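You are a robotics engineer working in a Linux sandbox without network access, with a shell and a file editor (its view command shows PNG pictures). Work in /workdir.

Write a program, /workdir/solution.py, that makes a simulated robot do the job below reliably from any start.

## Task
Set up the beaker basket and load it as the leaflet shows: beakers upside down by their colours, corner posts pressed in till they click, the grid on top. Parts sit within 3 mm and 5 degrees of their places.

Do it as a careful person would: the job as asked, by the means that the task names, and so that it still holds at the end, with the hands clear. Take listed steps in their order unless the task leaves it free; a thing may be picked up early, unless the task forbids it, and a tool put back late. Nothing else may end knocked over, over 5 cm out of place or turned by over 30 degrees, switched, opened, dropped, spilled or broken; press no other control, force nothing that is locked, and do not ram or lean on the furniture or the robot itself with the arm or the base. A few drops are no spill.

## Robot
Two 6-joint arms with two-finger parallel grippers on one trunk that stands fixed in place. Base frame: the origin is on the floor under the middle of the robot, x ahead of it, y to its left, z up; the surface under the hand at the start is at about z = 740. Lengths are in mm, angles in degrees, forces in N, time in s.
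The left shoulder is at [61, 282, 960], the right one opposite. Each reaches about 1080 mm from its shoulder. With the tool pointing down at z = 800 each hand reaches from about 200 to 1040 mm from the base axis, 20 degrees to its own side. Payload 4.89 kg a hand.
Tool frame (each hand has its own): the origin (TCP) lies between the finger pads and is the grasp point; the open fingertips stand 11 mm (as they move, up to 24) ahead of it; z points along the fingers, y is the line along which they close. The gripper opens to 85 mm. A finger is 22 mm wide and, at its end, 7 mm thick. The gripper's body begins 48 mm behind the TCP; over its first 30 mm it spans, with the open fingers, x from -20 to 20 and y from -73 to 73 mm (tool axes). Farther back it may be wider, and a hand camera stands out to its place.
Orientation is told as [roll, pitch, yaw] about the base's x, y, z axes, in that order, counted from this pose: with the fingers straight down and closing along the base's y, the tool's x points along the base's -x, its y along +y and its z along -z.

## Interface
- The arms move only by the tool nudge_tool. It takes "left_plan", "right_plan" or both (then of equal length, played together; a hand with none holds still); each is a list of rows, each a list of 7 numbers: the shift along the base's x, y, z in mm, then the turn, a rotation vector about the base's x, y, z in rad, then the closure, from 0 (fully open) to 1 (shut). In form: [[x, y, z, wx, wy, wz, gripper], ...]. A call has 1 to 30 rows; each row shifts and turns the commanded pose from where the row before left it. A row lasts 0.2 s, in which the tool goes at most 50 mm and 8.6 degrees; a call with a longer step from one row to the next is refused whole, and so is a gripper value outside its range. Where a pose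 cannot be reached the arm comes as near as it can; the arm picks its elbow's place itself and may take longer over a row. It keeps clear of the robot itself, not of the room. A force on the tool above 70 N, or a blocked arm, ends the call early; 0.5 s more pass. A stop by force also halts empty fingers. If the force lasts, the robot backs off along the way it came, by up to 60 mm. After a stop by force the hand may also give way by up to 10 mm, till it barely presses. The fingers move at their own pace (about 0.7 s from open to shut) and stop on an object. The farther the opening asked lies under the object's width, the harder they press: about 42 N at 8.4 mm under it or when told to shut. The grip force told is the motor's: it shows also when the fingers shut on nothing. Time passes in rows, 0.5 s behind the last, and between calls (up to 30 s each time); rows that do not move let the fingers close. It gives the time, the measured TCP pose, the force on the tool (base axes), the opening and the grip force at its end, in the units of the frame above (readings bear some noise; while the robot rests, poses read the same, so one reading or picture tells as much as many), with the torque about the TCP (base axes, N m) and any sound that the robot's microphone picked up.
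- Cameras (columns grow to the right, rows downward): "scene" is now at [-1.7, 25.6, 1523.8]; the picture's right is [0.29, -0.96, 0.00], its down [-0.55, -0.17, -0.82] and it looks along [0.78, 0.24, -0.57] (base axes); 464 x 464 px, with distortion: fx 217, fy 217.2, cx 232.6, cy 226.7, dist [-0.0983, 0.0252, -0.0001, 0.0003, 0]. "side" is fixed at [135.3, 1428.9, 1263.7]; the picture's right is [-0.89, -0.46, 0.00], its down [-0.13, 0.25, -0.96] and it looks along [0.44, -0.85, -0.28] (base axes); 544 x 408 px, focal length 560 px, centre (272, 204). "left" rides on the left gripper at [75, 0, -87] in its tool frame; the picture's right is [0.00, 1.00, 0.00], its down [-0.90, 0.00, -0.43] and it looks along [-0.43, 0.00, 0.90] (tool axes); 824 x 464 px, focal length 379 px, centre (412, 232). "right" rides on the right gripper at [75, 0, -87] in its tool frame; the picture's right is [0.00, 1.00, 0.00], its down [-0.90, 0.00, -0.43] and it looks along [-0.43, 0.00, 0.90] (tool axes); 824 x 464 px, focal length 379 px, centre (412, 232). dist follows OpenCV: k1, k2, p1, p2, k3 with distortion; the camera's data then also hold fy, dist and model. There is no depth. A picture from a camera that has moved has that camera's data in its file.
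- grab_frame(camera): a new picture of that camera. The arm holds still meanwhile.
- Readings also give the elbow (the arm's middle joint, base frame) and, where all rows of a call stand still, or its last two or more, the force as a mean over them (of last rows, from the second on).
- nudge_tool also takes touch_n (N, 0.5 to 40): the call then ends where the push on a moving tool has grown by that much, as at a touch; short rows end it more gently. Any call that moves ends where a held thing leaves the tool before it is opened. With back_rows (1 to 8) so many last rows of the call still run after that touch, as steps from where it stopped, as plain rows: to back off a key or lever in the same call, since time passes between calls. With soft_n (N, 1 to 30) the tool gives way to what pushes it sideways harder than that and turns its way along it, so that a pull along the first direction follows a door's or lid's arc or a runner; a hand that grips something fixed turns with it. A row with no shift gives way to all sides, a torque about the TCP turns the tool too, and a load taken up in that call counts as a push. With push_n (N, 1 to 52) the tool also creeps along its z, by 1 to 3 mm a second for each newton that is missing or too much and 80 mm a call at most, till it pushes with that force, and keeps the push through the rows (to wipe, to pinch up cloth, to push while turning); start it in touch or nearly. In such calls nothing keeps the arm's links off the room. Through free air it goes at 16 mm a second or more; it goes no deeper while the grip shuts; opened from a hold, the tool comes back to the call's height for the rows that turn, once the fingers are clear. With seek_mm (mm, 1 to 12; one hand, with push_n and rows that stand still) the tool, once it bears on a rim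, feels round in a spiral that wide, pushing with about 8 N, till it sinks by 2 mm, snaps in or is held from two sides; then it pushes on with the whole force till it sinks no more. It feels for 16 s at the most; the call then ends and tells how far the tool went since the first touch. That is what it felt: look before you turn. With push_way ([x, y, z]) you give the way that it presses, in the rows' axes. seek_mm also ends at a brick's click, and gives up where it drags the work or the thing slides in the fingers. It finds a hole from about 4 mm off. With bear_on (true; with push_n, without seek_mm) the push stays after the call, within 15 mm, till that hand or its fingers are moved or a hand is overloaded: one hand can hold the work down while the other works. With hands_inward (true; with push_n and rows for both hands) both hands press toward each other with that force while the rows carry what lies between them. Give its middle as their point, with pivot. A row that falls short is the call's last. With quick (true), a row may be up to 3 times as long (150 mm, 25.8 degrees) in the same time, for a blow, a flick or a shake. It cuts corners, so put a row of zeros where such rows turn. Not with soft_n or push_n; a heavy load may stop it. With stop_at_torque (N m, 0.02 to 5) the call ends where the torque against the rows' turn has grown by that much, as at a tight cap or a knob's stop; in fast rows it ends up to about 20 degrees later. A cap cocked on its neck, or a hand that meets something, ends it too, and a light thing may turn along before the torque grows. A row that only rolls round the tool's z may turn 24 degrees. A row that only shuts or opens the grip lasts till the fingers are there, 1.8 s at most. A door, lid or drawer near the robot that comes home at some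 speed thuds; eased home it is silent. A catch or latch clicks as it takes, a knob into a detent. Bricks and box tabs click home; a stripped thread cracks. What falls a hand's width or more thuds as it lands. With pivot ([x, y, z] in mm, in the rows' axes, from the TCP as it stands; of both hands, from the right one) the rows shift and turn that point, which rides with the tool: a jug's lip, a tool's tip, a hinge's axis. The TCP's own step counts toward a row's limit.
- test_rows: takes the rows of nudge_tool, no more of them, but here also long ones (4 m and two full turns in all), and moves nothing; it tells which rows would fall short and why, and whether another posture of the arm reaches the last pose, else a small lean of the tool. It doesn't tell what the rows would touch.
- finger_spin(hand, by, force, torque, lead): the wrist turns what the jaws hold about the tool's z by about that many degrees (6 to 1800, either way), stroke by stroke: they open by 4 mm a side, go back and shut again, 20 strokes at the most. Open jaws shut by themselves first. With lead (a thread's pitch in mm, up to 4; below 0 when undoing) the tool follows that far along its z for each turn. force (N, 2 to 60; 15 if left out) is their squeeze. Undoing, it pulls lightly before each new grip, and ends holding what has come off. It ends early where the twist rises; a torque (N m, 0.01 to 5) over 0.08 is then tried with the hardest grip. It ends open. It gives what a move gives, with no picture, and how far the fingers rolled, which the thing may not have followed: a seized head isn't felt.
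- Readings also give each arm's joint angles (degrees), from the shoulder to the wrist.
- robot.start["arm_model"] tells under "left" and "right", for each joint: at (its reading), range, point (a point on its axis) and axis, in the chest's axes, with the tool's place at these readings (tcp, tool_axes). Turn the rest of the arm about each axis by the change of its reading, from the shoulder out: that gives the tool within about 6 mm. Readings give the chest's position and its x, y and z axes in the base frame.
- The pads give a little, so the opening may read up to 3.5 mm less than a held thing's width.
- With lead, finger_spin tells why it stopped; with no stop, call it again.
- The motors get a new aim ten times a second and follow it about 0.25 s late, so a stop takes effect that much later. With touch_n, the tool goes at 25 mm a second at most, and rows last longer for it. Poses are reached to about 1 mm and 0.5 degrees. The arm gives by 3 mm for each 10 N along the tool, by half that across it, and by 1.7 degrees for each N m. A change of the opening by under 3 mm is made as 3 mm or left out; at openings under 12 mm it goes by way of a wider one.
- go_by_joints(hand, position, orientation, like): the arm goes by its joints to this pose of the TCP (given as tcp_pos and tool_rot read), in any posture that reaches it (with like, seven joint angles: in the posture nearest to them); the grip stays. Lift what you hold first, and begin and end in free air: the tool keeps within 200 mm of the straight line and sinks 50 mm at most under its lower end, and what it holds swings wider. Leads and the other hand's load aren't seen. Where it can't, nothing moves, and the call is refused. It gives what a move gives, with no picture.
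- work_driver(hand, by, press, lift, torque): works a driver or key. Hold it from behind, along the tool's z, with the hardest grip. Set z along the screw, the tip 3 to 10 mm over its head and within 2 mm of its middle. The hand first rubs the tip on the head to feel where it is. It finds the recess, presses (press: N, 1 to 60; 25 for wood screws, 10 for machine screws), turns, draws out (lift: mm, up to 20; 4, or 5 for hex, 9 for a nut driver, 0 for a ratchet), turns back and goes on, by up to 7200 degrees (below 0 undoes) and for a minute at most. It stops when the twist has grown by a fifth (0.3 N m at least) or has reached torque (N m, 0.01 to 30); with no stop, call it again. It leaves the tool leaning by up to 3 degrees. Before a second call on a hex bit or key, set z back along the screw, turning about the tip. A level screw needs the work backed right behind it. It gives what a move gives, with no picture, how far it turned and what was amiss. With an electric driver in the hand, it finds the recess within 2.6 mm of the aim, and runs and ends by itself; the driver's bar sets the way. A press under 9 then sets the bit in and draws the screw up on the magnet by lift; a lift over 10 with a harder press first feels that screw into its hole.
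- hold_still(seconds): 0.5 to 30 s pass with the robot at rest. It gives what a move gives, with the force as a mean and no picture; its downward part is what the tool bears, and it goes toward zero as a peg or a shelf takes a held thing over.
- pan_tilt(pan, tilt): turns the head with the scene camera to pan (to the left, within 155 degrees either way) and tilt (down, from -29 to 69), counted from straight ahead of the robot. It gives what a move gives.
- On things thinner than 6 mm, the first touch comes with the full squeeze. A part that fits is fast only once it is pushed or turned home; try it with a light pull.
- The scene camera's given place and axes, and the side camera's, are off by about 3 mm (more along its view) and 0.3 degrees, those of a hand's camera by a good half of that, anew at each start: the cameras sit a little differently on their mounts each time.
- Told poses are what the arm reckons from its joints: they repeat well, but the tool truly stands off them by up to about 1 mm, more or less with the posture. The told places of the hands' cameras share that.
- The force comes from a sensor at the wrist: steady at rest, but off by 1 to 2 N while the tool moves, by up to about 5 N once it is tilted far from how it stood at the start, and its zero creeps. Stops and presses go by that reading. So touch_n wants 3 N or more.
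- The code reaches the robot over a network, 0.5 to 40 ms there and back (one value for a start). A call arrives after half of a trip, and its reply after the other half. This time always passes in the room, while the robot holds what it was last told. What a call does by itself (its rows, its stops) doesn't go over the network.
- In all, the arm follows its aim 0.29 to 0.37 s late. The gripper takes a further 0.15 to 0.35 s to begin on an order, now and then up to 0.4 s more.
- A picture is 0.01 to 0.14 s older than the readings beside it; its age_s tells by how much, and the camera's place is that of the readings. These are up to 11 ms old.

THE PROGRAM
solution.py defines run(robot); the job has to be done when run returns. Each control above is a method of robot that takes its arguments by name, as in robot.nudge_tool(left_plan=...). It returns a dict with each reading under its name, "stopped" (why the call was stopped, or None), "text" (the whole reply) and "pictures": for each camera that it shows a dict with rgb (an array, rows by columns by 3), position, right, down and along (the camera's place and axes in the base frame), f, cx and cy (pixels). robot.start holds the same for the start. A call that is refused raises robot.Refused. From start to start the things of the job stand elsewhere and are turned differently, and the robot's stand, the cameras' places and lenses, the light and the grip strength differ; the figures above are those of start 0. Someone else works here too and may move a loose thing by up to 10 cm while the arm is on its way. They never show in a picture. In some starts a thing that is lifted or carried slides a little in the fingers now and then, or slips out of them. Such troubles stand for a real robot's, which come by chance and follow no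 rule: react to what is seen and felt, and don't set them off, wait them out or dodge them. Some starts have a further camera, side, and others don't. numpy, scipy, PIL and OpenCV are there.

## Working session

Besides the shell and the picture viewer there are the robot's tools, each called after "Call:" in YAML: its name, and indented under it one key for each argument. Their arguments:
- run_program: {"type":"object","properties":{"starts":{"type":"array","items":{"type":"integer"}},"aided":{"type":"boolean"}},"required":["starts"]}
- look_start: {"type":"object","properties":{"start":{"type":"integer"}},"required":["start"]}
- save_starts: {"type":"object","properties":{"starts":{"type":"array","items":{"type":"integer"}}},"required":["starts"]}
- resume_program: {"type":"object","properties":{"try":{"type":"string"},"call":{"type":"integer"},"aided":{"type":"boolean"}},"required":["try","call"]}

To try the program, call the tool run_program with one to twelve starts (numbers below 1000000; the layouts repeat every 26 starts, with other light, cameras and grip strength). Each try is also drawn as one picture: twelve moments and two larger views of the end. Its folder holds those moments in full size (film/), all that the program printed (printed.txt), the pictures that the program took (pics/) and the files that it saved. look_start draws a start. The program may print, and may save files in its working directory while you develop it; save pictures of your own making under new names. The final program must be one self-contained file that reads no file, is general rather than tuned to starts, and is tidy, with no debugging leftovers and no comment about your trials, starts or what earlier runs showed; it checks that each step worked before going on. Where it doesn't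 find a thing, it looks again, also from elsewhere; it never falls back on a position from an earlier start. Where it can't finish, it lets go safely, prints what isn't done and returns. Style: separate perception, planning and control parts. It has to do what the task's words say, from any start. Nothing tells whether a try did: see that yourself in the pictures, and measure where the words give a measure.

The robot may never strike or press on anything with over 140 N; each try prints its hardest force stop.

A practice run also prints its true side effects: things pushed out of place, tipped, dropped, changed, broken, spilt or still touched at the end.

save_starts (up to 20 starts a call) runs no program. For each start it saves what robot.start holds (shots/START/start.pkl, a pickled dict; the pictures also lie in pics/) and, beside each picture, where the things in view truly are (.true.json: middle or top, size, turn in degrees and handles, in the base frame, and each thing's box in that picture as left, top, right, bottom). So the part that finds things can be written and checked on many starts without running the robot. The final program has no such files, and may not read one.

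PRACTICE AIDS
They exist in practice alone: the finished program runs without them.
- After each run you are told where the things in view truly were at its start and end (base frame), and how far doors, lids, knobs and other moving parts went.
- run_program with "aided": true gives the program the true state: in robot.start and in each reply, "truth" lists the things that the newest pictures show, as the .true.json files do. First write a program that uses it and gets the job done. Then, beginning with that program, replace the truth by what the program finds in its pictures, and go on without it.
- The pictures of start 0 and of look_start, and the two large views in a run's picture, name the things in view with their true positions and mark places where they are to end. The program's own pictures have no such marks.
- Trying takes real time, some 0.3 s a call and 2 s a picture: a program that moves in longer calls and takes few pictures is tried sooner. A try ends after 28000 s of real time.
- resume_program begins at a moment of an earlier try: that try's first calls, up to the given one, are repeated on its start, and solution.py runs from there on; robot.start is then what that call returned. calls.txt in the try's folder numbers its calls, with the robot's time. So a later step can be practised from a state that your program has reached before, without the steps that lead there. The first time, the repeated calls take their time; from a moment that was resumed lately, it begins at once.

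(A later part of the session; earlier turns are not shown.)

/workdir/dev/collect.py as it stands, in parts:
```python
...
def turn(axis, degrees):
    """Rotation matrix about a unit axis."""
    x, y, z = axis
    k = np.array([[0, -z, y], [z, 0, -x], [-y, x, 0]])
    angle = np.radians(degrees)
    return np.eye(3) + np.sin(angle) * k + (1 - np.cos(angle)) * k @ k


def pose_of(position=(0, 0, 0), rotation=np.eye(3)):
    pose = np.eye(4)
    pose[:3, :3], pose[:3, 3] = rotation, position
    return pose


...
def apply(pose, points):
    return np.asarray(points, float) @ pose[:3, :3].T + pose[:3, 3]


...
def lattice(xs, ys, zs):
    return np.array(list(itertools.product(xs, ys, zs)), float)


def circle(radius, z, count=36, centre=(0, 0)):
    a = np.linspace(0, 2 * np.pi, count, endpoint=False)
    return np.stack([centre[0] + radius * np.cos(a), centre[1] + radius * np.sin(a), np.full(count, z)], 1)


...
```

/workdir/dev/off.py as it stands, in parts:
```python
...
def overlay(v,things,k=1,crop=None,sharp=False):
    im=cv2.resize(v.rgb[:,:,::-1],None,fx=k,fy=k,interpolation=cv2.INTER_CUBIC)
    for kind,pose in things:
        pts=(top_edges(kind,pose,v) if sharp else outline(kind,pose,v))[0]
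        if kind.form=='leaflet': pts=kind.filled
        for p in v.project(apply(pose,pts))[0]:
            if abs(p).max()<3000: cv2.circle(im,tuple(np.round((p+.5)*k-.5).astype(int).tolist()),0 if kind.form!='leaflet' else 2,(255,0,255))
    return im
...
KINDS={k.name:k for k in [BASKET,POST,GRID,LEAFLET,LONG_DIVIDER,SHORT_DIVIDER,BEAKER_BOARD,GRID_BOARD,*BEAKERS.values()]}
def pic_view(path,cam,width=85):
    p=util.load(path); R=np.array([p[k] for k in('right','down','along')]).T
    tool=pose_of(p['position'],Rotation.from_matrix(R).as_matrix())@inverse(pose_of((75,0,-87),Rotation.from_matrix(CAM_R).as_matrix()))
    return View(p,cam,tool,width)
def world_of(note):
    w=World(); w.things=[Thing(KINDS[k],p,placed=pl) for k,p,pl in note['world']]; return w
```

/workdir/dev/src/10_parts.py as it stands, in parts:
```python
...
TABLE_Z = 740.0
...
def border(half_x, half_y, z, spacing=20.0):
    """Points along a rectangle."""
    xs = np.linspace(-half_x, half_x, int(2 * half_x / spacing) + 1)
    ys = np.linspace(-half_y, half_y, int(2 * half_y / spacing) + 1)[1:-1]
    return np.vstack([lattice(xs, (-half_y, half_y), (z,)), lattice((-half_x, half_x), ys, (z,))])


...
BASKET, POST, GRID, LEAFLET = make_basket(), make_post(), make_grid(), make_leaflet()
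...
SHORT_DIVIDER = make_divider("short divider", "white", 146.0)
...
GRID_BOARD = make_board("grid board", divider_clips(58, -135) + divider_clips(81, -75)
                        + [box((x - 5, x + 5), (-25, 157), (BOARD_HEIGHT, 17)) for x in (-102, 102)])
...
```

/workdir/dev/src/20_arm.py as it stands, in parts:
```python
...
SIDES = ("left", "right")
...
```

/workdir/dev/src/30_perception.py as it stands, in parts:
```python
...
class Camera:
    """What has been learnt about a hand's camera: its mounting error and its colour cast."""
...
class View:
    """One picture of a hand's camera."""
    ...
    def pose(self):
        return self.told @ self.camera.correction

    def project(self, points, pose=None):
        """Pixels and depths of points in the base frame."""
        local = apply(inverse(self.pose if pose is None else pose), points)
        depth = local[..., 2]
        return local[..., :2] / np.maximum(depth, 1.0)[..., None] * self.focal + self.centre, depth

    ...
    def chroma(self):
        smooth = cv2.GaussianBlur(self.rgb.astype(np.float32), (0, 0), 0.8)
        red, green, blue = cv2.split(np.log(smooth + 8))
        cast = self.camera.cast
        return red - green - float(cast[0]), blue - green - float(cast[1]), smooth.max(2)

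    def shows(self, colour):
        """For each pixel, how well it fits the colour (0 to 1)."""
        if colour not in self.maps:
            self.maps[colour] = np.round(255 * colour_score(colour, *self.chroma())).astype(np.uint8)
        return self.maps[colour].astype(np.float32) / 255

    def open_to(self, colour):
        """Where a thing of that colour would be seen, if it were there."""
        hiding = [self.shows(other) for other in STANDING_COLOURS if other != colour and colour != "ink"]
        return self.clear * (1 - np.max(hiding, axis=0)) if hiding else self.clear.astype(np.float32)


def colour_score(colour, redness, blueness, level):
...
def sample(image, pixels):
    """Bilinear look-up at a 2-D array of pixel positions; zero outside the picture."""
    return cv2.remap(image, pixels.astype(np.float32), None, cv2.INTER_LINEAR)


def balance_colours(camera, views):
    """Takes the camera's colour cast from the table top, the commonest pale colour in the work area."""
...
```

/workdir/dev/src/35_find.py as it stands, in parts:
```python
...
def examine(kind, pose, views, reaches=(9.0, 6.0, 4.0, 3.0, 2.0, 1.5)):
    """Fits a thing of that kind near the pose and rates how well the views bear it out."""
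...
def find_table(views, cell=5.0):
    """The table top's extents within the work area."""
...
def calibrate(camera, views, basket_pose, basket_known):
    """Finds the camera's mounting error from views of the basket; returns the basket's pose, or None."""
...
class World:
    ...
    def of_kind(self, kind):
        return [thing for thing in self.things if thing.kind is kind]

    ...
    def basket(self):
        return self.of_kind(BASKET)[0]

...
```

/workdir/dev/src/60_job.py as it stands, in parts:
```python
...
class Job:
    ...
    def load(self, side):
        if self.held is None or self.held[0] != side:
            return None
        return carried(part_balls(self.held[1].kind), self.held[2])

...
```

```bash
cd /workdir && cat >> dev/off.py <<'EOF'
def survey_of(run):
    N=pickle.load(open(run+'/notes.pkl','rb')); N=N['notes'] if isinstance(N,dict) else N
    fs=[f for f in sorted(glob.glob(run+'/pics/*.png')) if '/000_' not in f]; cams={s:Camera() for s in SIDES}
    V=[]
    for f in fs[:19]:
        s='left' if 'left' in f[-10:] else 'right'; v=pic_view(f,cams[s]); v.side=s; v.file=f; V.append(v)
    w=world_of(N[0]); S=V[:9]
    for s in SIDES:
        balance_colours(cams[s],[v for v in S if v.side==s])
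    if os.path.exists(run+'/cal.pkl'): 
        for s,c in pickle.load(open(run+'/cal.pkl','rb')).items(): cams[s].correction=c
    else:
        for s in SIDES: calibrate(cams[s],[v for v in V[10:] if v.side==s],w.basket.pose,True)
        pickle.dump({s:cams[s].correction for s in SIDES},open(run+'/cal.pkl','wb'))
    w.table=find_table(S)
    return V,w,N[0]['truth']
EOF
cat > /tmp/t4.py <<'EOF'
exec(open('/workdir/dev/off.py').read())
rows=[]
for s in (53,55,56,58,59,61):
    V,w,T=survey_of('/workdir/runs/010_start%d'%s)
    print(s,[(t.kind.name[:5],*map(int,t.middle)) for t in w.things if t.kind in(SHORT_DIVIDER,POST)])
    row=[]
    for t in [t for t in T if t['name']=='short divider']:
        c=np.array(t['centre']); v=min(V[:9],key=lambda v:np.linalg.norm(v.project(c)[0]-(412,150)))
        x,y=v.project(c)[0].astype(int); x=np.clip(x,110,714); y=np.clip(y,55,400)
        sl=np.s_[y-55:y+55,x-110:x+110]
        row+=[v.rgb[sl][:,:,::-1],cv2.cvtColor((v.shows('white')[sl]*255).astype(np.uint8),cv2.COLOR_GRAY2BGR)]
        print('   true',c,'q %.2f'%examine(SHORT_DIVIDER,pose_of(c-Z*28,turn(Z,t['yaw'])),V[:9]).quality)
    rows.append(np.hstack(row))
cv2.imwrite('/tmp/m.png',cv2.resize(np.vstack(rows),None,fx=1.5,fy=1.5))
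EOF
python3 /tmp/t4.py
```

```text
53 [('short', 690, 599, 776), ('short', 684, 4, 777), ('corne', 630, -97, 750), ('corne', 753, -1, 757), ('corne', 729, 123, 756)]
   true [690. 599. 776.] q 0.74
   true [685.   5. 776.] q 0.64
55 [('short', 636, 514, 774), ('short', 982, 291, 768), ('corne', 685, 88, 749), ('corne', 734, -128, 754), ('corne', 724, -74, 753)]
   true [635. 515. 776.] q 0.59
   true [ 625. -106.  776.] q 0.48
56 [('short', 629, -164, 775), ('short', 959, 101, 774), ('corne', 738, -277, 756), ('corne', 728, -174, 756), ('corne', 1068, 835, 754), ('corne', 696, -82, 757)]
   true [628. 456. 776.] q 0.33
   true [ 630. -165.  776.] q 0.65
58 [('short', 635, -146, 776), ('short', 810, -518, 773), ('corne', 628, -18, 757), ('corne', 680, -121, 757), ('corne', 1070, 836, 754), ('corne', 639, -251, 757)]
   true [641. 473. 776.] q 0.50
   true [ 635. -145.  776.] q 0.71
59 [('short', 635, -194, 776), ('short', 988, 215, 774), ('corne', 646, -355, 750), ('corne', 678, -61, 756), ('corne', 733, -222, 756), ('corne', 692, -131, 757)]
   true [638. 408. 776.] q 0.49
   true [ 635. -195.  776.] q 0.65
61 [('short', 636, -161, 776), ('short', 590, -515, 769), ('corne', 681, 10, 749), ('corne', 622, -266, 757), ('corne', 667, -110, 757), ('corne', 1070, 835, 754)]
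   true [635. 473. 776.] q 0.45
   true [ 636. -161.  776.] q 0.75
```

View /tmp/m.png

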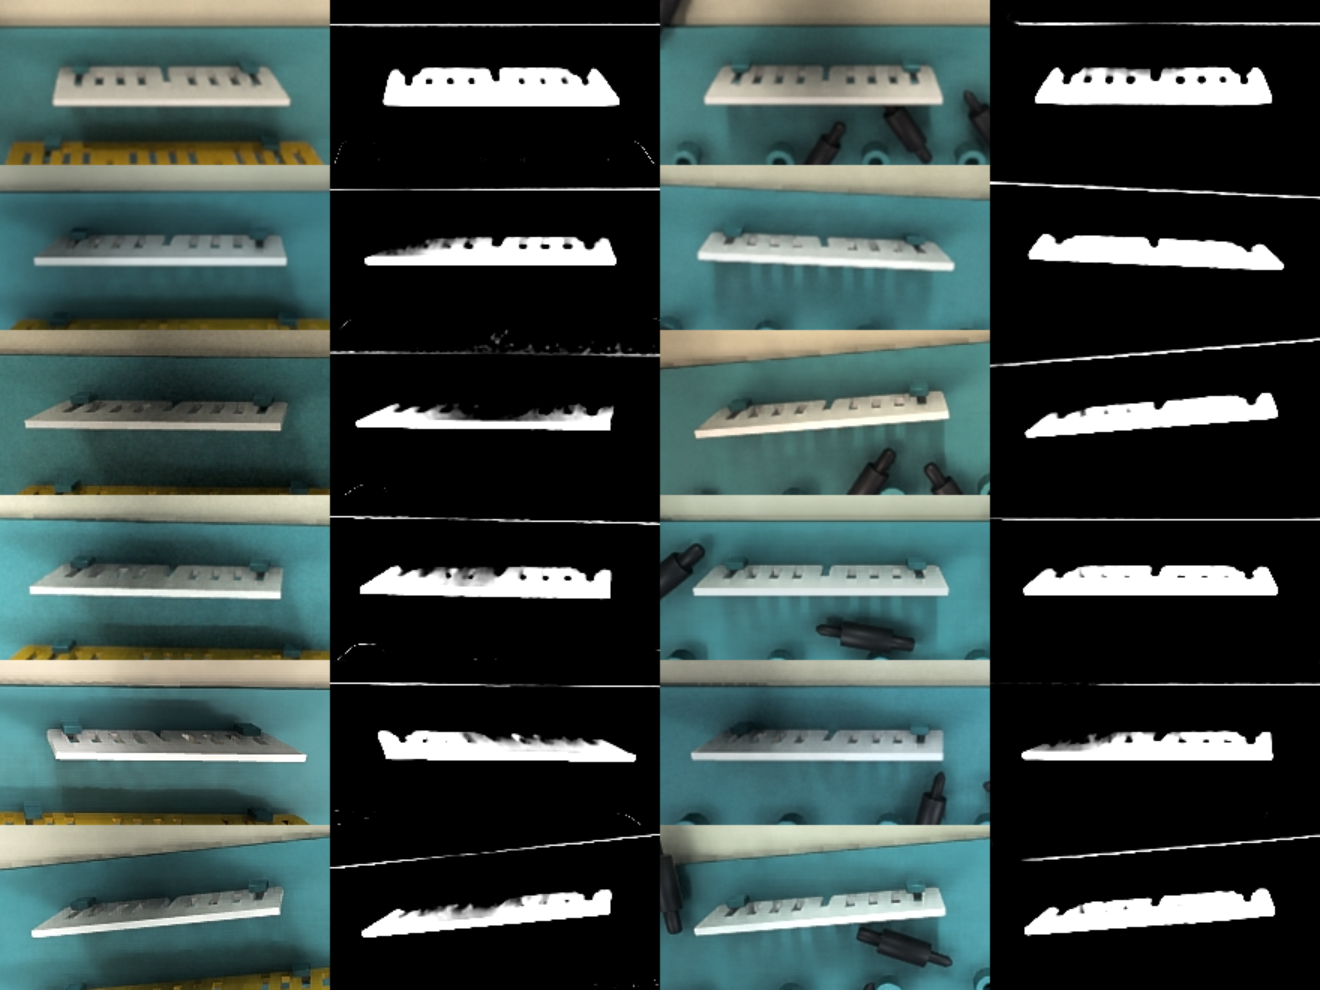

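```bash
cd /workdir && cat >> dev/off.py <<'EOF'
def pic_of_call(run):
    ns=[int(l.split()[0]) for l in open(run+'/calls.txt') if 'grab_frame' in l]
    return dict(zip(ns,[f for f in sorted(glob.glob(run+'/pics/*.png')) if '/000_' not in f]))
def note_view(run,n):
    cam=Camera(); cam.correction=n['corr']; cam.cast=n['cast']
    return View(util.load(pic_of_call(run)[n['n']]),cam,n['tool'],n['width'])
EOF
cat > /tmp/t5.py <<'EOF'
exec(open('/workdir/dev/off.py').read())
ims=[]
for s,tag,kind,i in ((61,'entry','short divider',0),(54,'entry','long divider',0),(54,'entry','red beaker',2),(54,'entry','corner post',0),(54,'entry','corner post',1),(54,'pregrasp','corner post',0)):
    run='/workdir/runs/010_start%d'%s; N=pickle.load(open(run+'/notes.pkl','rb'))
    n=[n for n in N if n['tag']==tag and n['kind']==kind][i]; v=note_view(run,n)
    ims.append(overlay(v,[(KINDS[kind],n['pose'])]))
cv2.imwrite('/tmp/m.png',np.vstack([np.hstack(ims[i:i+2]) for i in (0,2,4)]))
EOF
python3 /tmp/t5.py
```

```text
(no output)
```

View /tmp/m.png

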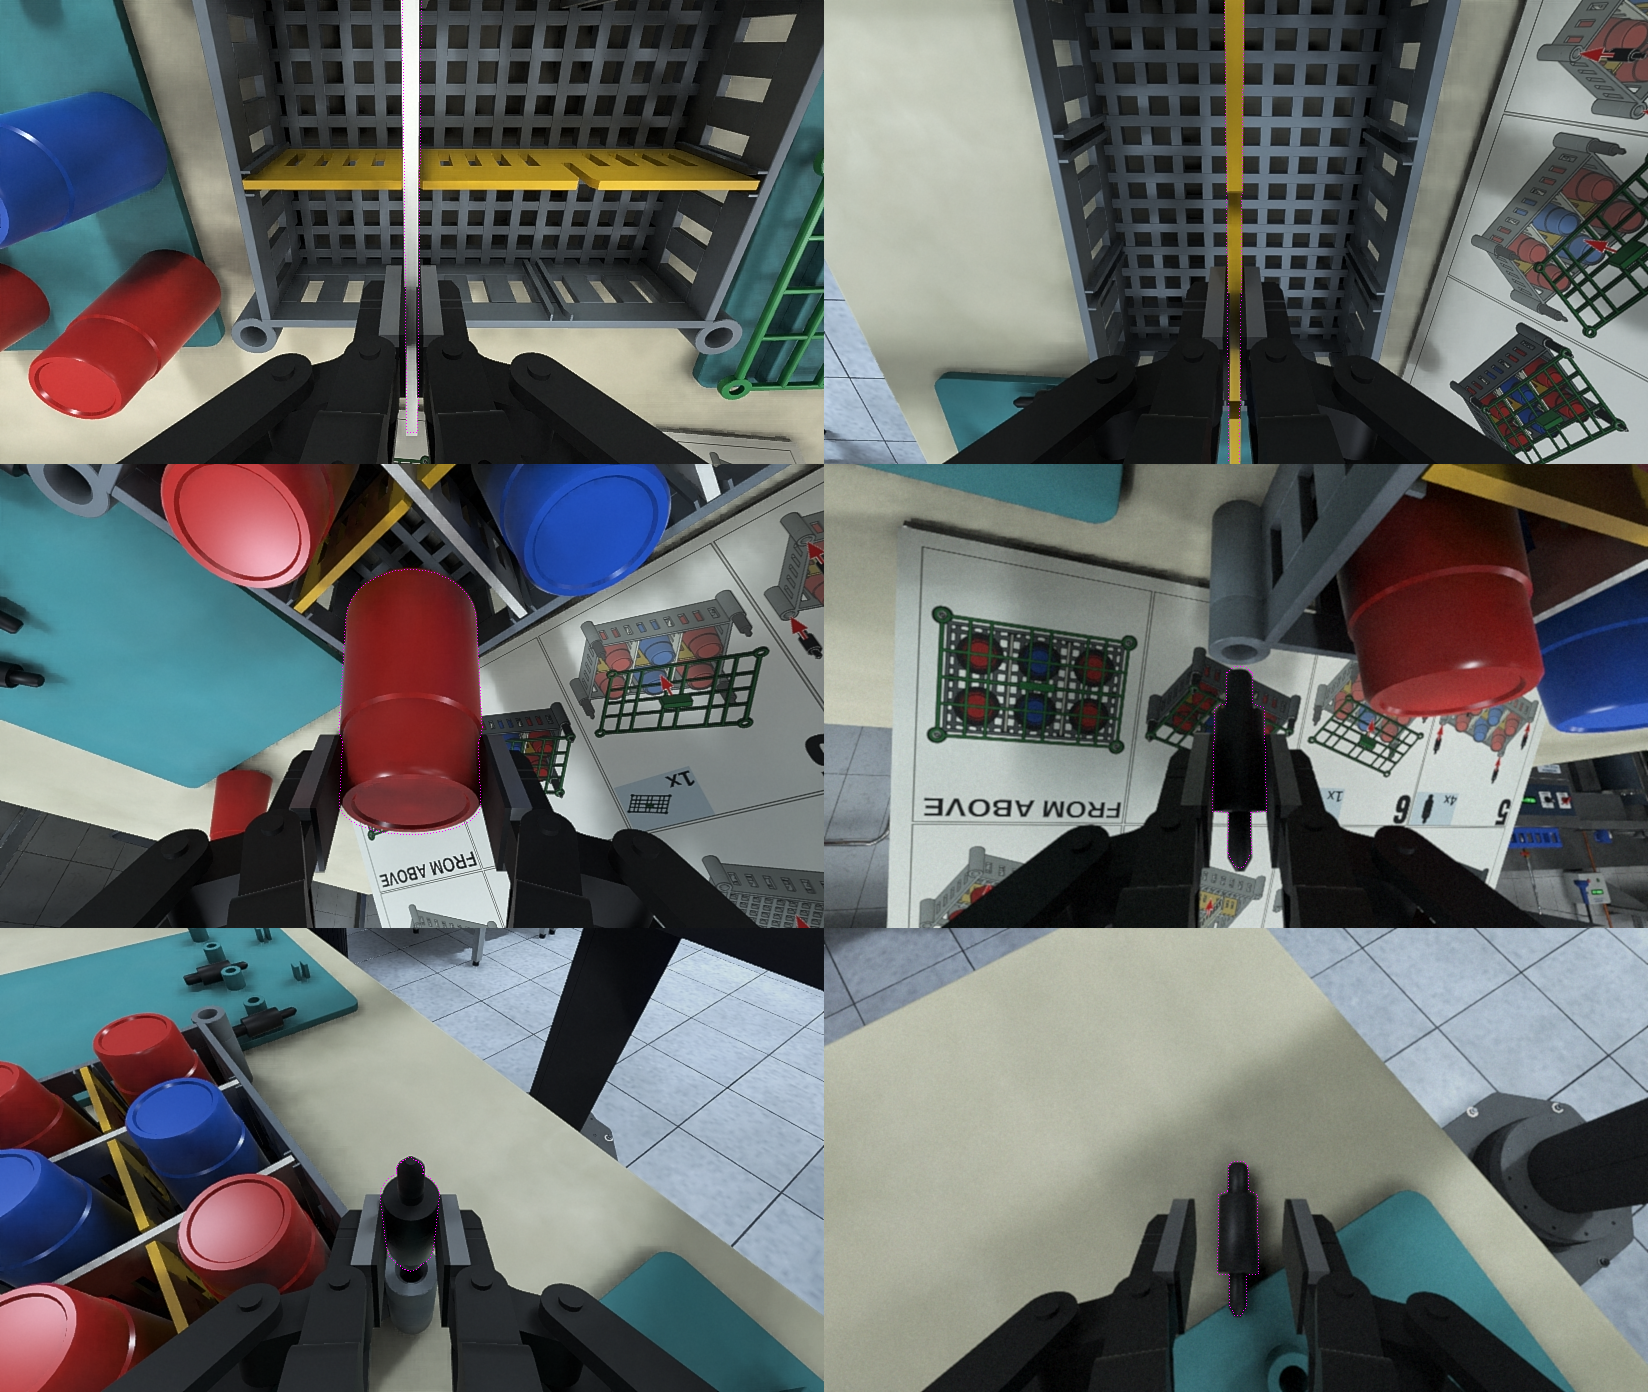

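```bash
cd /workdir && cat > /tmp/t6.py <<'EOF'
exec(open('/workdir/dev/off.py').read())
ims=[]
for s in range(52,62):
    V,w,T=survey_of('/workdir/runs/010_start%d'%s)
    print(s,np.array(w.table).ravel())
    if s in (56,58,59,61):
        xs,ys=np.arange(1300,440,-2.),np.arange(950,-620,-2.)
        plane=np.stack(np.meshgrid(xs,ys,[TABLE_Z],indexing='ij'),-1)[:,:,0]
        tot=0;wt=1e-6
        for v in V[:9]:
            px,d=v.project(plane); k=sample(v.clear.astype(np.float32),px)*(400/np.linalg.norm(plane-v.pose[:3,3],axis=2))**8
            tot=tot+sample(v.rgb,px)*k[...,None]; wt=wt+k[...,None]
        ims.append((tot/wt)[:,:,::-1])
cv2.imwrite('/tmp/m.png',np.vstack([np.hstack(ims[i:i+2]) for i in (0,2)]))
EOF
python3 /tmp/t6.py
```

```text
52 [ 560. 1195. -420.  855.]
53 [ 610. 1195. -370.  855.]
54 [ 560. 1195. -465.  855.]
55 [ 560. 1195. -470.  855.]
56 [ 560. 1195. -515.  835.]
57 [ 560. 1195. -465.  855.]
58 [ 560. 1195. -520.  835.]
59 [ 560. 1195. -565.  785.]
60 [ 610. 1195. -465.  855.]
61 [ 560. 1195. -520.  835.][ WARN:0@16.832] global loadsave.cpp:1063 imwrite_ Unsupported depth image for selected encoder is fallbacked to CV_8U.
```

View /tmp/m.png

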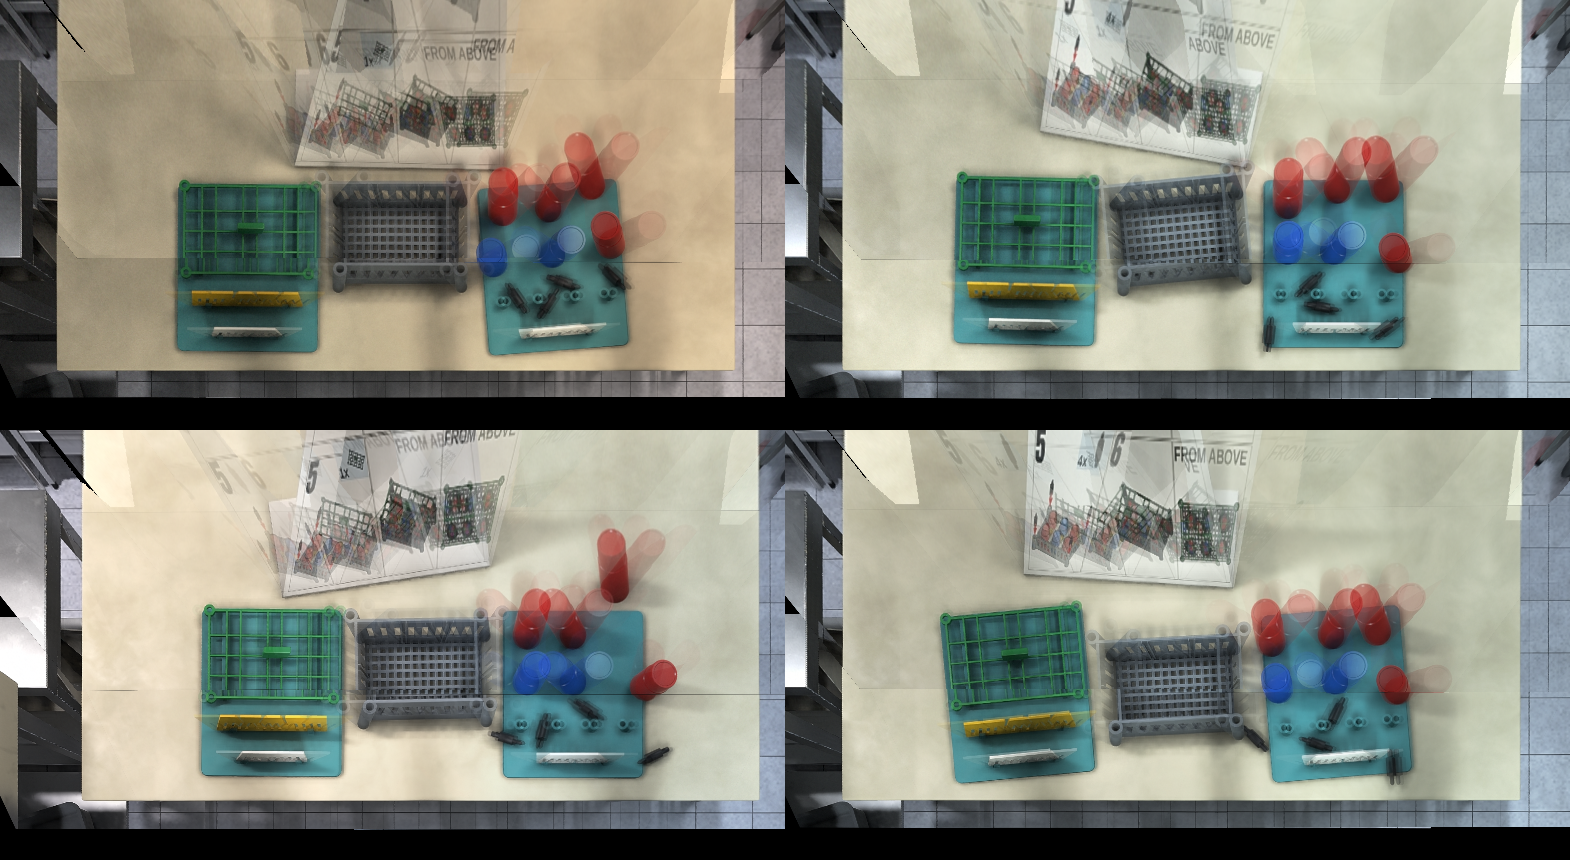

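```bash
cd /workdir && cat > /tmp/t7.py <<'EOF'
exec(open('/workdir/dev/off.py').read())
import matplotlib; matplotlib.use('Agg'); import matplotlib.pyplot as plt
D={k:[] for k in('white','basket','table','board','post')}
rng=np.random.default_rng(0)
for s in range(52,62):
    V,w,T=survey_of('/workdir/runs/010_start%d'%s)
    for v in V:
        ch=np.dstack(v.chroma())
        def add(k,pts,n=60):
            px,d=v.project(pts); ok=(sample(v.open_to('white'),px[None])[0]>0.95)&(d<450)&(d>50)
            c=sample(ch,px[None])[0][ok]; D[k].append(c[rng.permutation(len(c))[:n]])
        for t in T:
            if t['name']=='short divider': add('white',apply(pose_of(np.array(t['centre'])-Z*28,turn(Z,t['yaw'])),lattice(np.arange(-66,67,4),(0,),(36,42,48))))
        for t in w.of_kind(POST):
            if any(np.linalg.norm(t.middle-q['centre'])<2.5 for q in T): add('post',apply(t.pose,np.vstack([circle(5,z,6) for z in(-12,-4,4,12)])))
        add('basket',apply(w.basket.pose,border(114.5,76.5,61,6)),30)
        add('table',lattice((625,),np.arange(-60,60,3)+w.basket.pose[1,3],(740,)),20); add('table',lattice(np.arange(640,1100,5),(750,),(740,)),20)
        for b in w.of_kind(GRID_BOARD): add('board',apply(b.pose,lattice(np.arange(-130,130,5),(-158,),(8,))),30)
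fig,ax=plt.subplots(1,3,figsize=(16,6))
for k,c in zip(D,'rbygk'):
    d=np.vstack(D[k]); ax[0].plot(d[:,0],d[:,1],c+'.',ms=1); ax[1].plot(d[:,1]-d[:,0],d[:,2],c+'.',ms=1); ax[2].plot(d[:,0],d[:,2],c+'.',ms=1)
for a in ax: a.grid()
ax[0].axis([-.8,.3,-.4,.4]); ax[1].set_xlim(-.4,.6); ax[2].set_xlim(-.8,.3)
plt.tight_layout(); plt.savefig('/tmp/m.png',dpi=90)
EOF
python3 /tmp/t7.py
```

```text
Traceback (most recent call last):
  File "/tmp/t7.py", line 2, in <module>
    import matplotlib; matplotlib.use('Agg'); import matplotlib.pyplot as plt
    ^^^^^^^^^^^^^^^^^
ModuleNotFoundError: No module named 'matplotlib'
```

View /tmp/m.png

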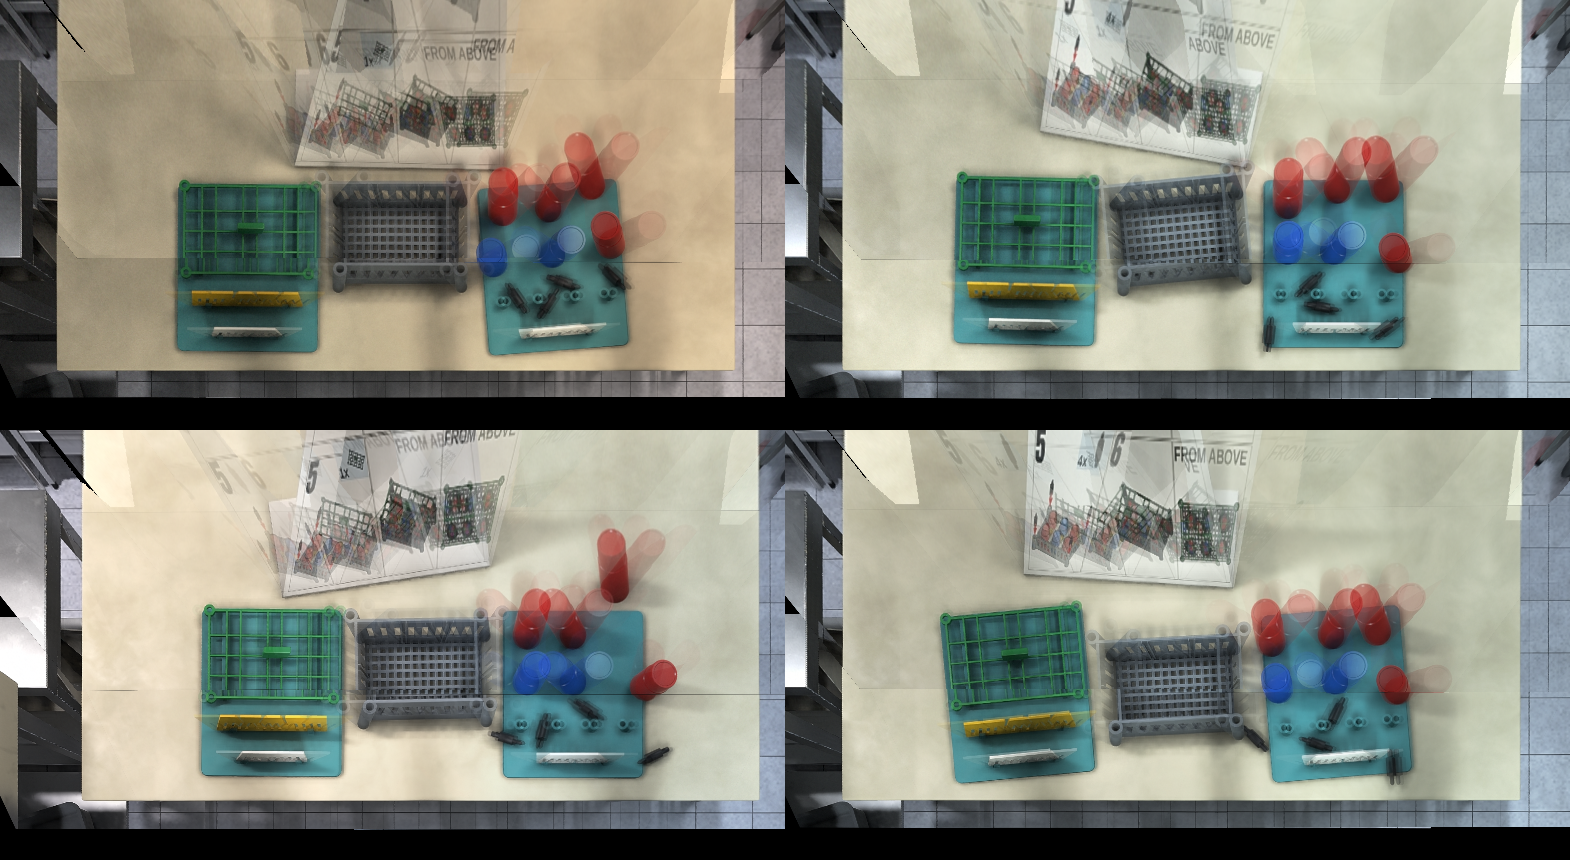

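```bash
cd /workdir && sed -i '/matplotlib/d; /^fig,ax/,$d' /tmp/t7.py && cat >> /tmp/t7.py <<'EOF'
for k in D:
    d=np.vstack(D[k]); P=lambda x:np.percentile(x,[1,5,25,50,75,95,99])
    print(k,len(d)); print('  red',P(d[:,0]),' blue',P(d[:,1])); print('  cool',P(d[:,1]-d[:,0]),' lev',P(d[:,2]).round())
    print('  ',{c:round(float(colour_score(c,*d.T).mean()),2) for c in('white','grey','black','beige','teal')})
pickle.dump(D,open('/tmp/col.pkl','wb'))
EOF
python3 /tmp/t7.py
```

```text
white 4528
  red [-0.08 -0.06 -0.04 -0.03 -0.02  0.02  0.05]  blue [-0.21 -0.14 -0.06 -0.04 -0.03 -0.01  0.02]
  cool [-0.25 -0.14 -0.03 -0.02 -0.    0.05  0.08]  lev [ 82. 105. 148. 184. 208. 235. 250.]
   {'white': 0.89, 'grey': 0.44, 'black': 0.02, 'beige': 0.07, 'teal': 0.0}
basket 5258
  red [-0.1  -0.09 -0.08 -0.07 -0.06 -0.06 -0.05]  blue [0.03 0.04 0.05 0.05 0.06 0.07 0.08]
  cool [0.09 0.1  0.11 0.12 0.13 0.15 0.17]  lev [ 63.  78. 105. 124. 142. 161. 173.]
   {'white': 0.03, 'grey': 1.0, 'black': 0.11, 'beige': 0.0, 'teal': 0.0}
table 2438
  red [-0.18  0.01  0.02  0.03  0.03  0.04  0.04]  blue [-0.15 -0.14 -0.13 -0.13 -0.12 -0.1   0.06]
  cool [-0.19 -0.17 -0.16 -0.15 -0.14 -0.12  0.16]  lev [ 62. 130. 183. 202. 217. 237. 249.]
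   {'white': 0.01, 'grey': 0.03, 'black': 0.02, 'beige': 0.96, 'teal': 0.01}
board 1049
  red [-0.58 -0.57 -0.54 -0.52 -0.5  -0.45 -0.4 ]  blue [0.   0.01 0.02 0.02 0.03 0.04 0.05]
  cool [0.41 0.47 0.52 0.54 0.56 0.6  0.61]  lev [ 59.  75. 101. 114. 129. 158. 174.]
   {'white': 0.01, 'grey': 0.0, 'black': 0.0, 'beige': 0.0, 'teal': 0.99}
post 3696
  red [-0.3  -0.16 -0.05 -0.03 -0.02  0.    0.02]  blue [-0.03 -0.    0.02  0.04  0.05  0.09  0.13]
  cool [-0.04  0.01  0.05  0.07  0.1   0.22  0.37]  lev [ 11.  18.  32.  41.  51.  69. 110.]
   {'white': 0.0, 'grey': 0.96, 'black': 0.97, 'beige': 0.0, 'teal': 0.01}
```

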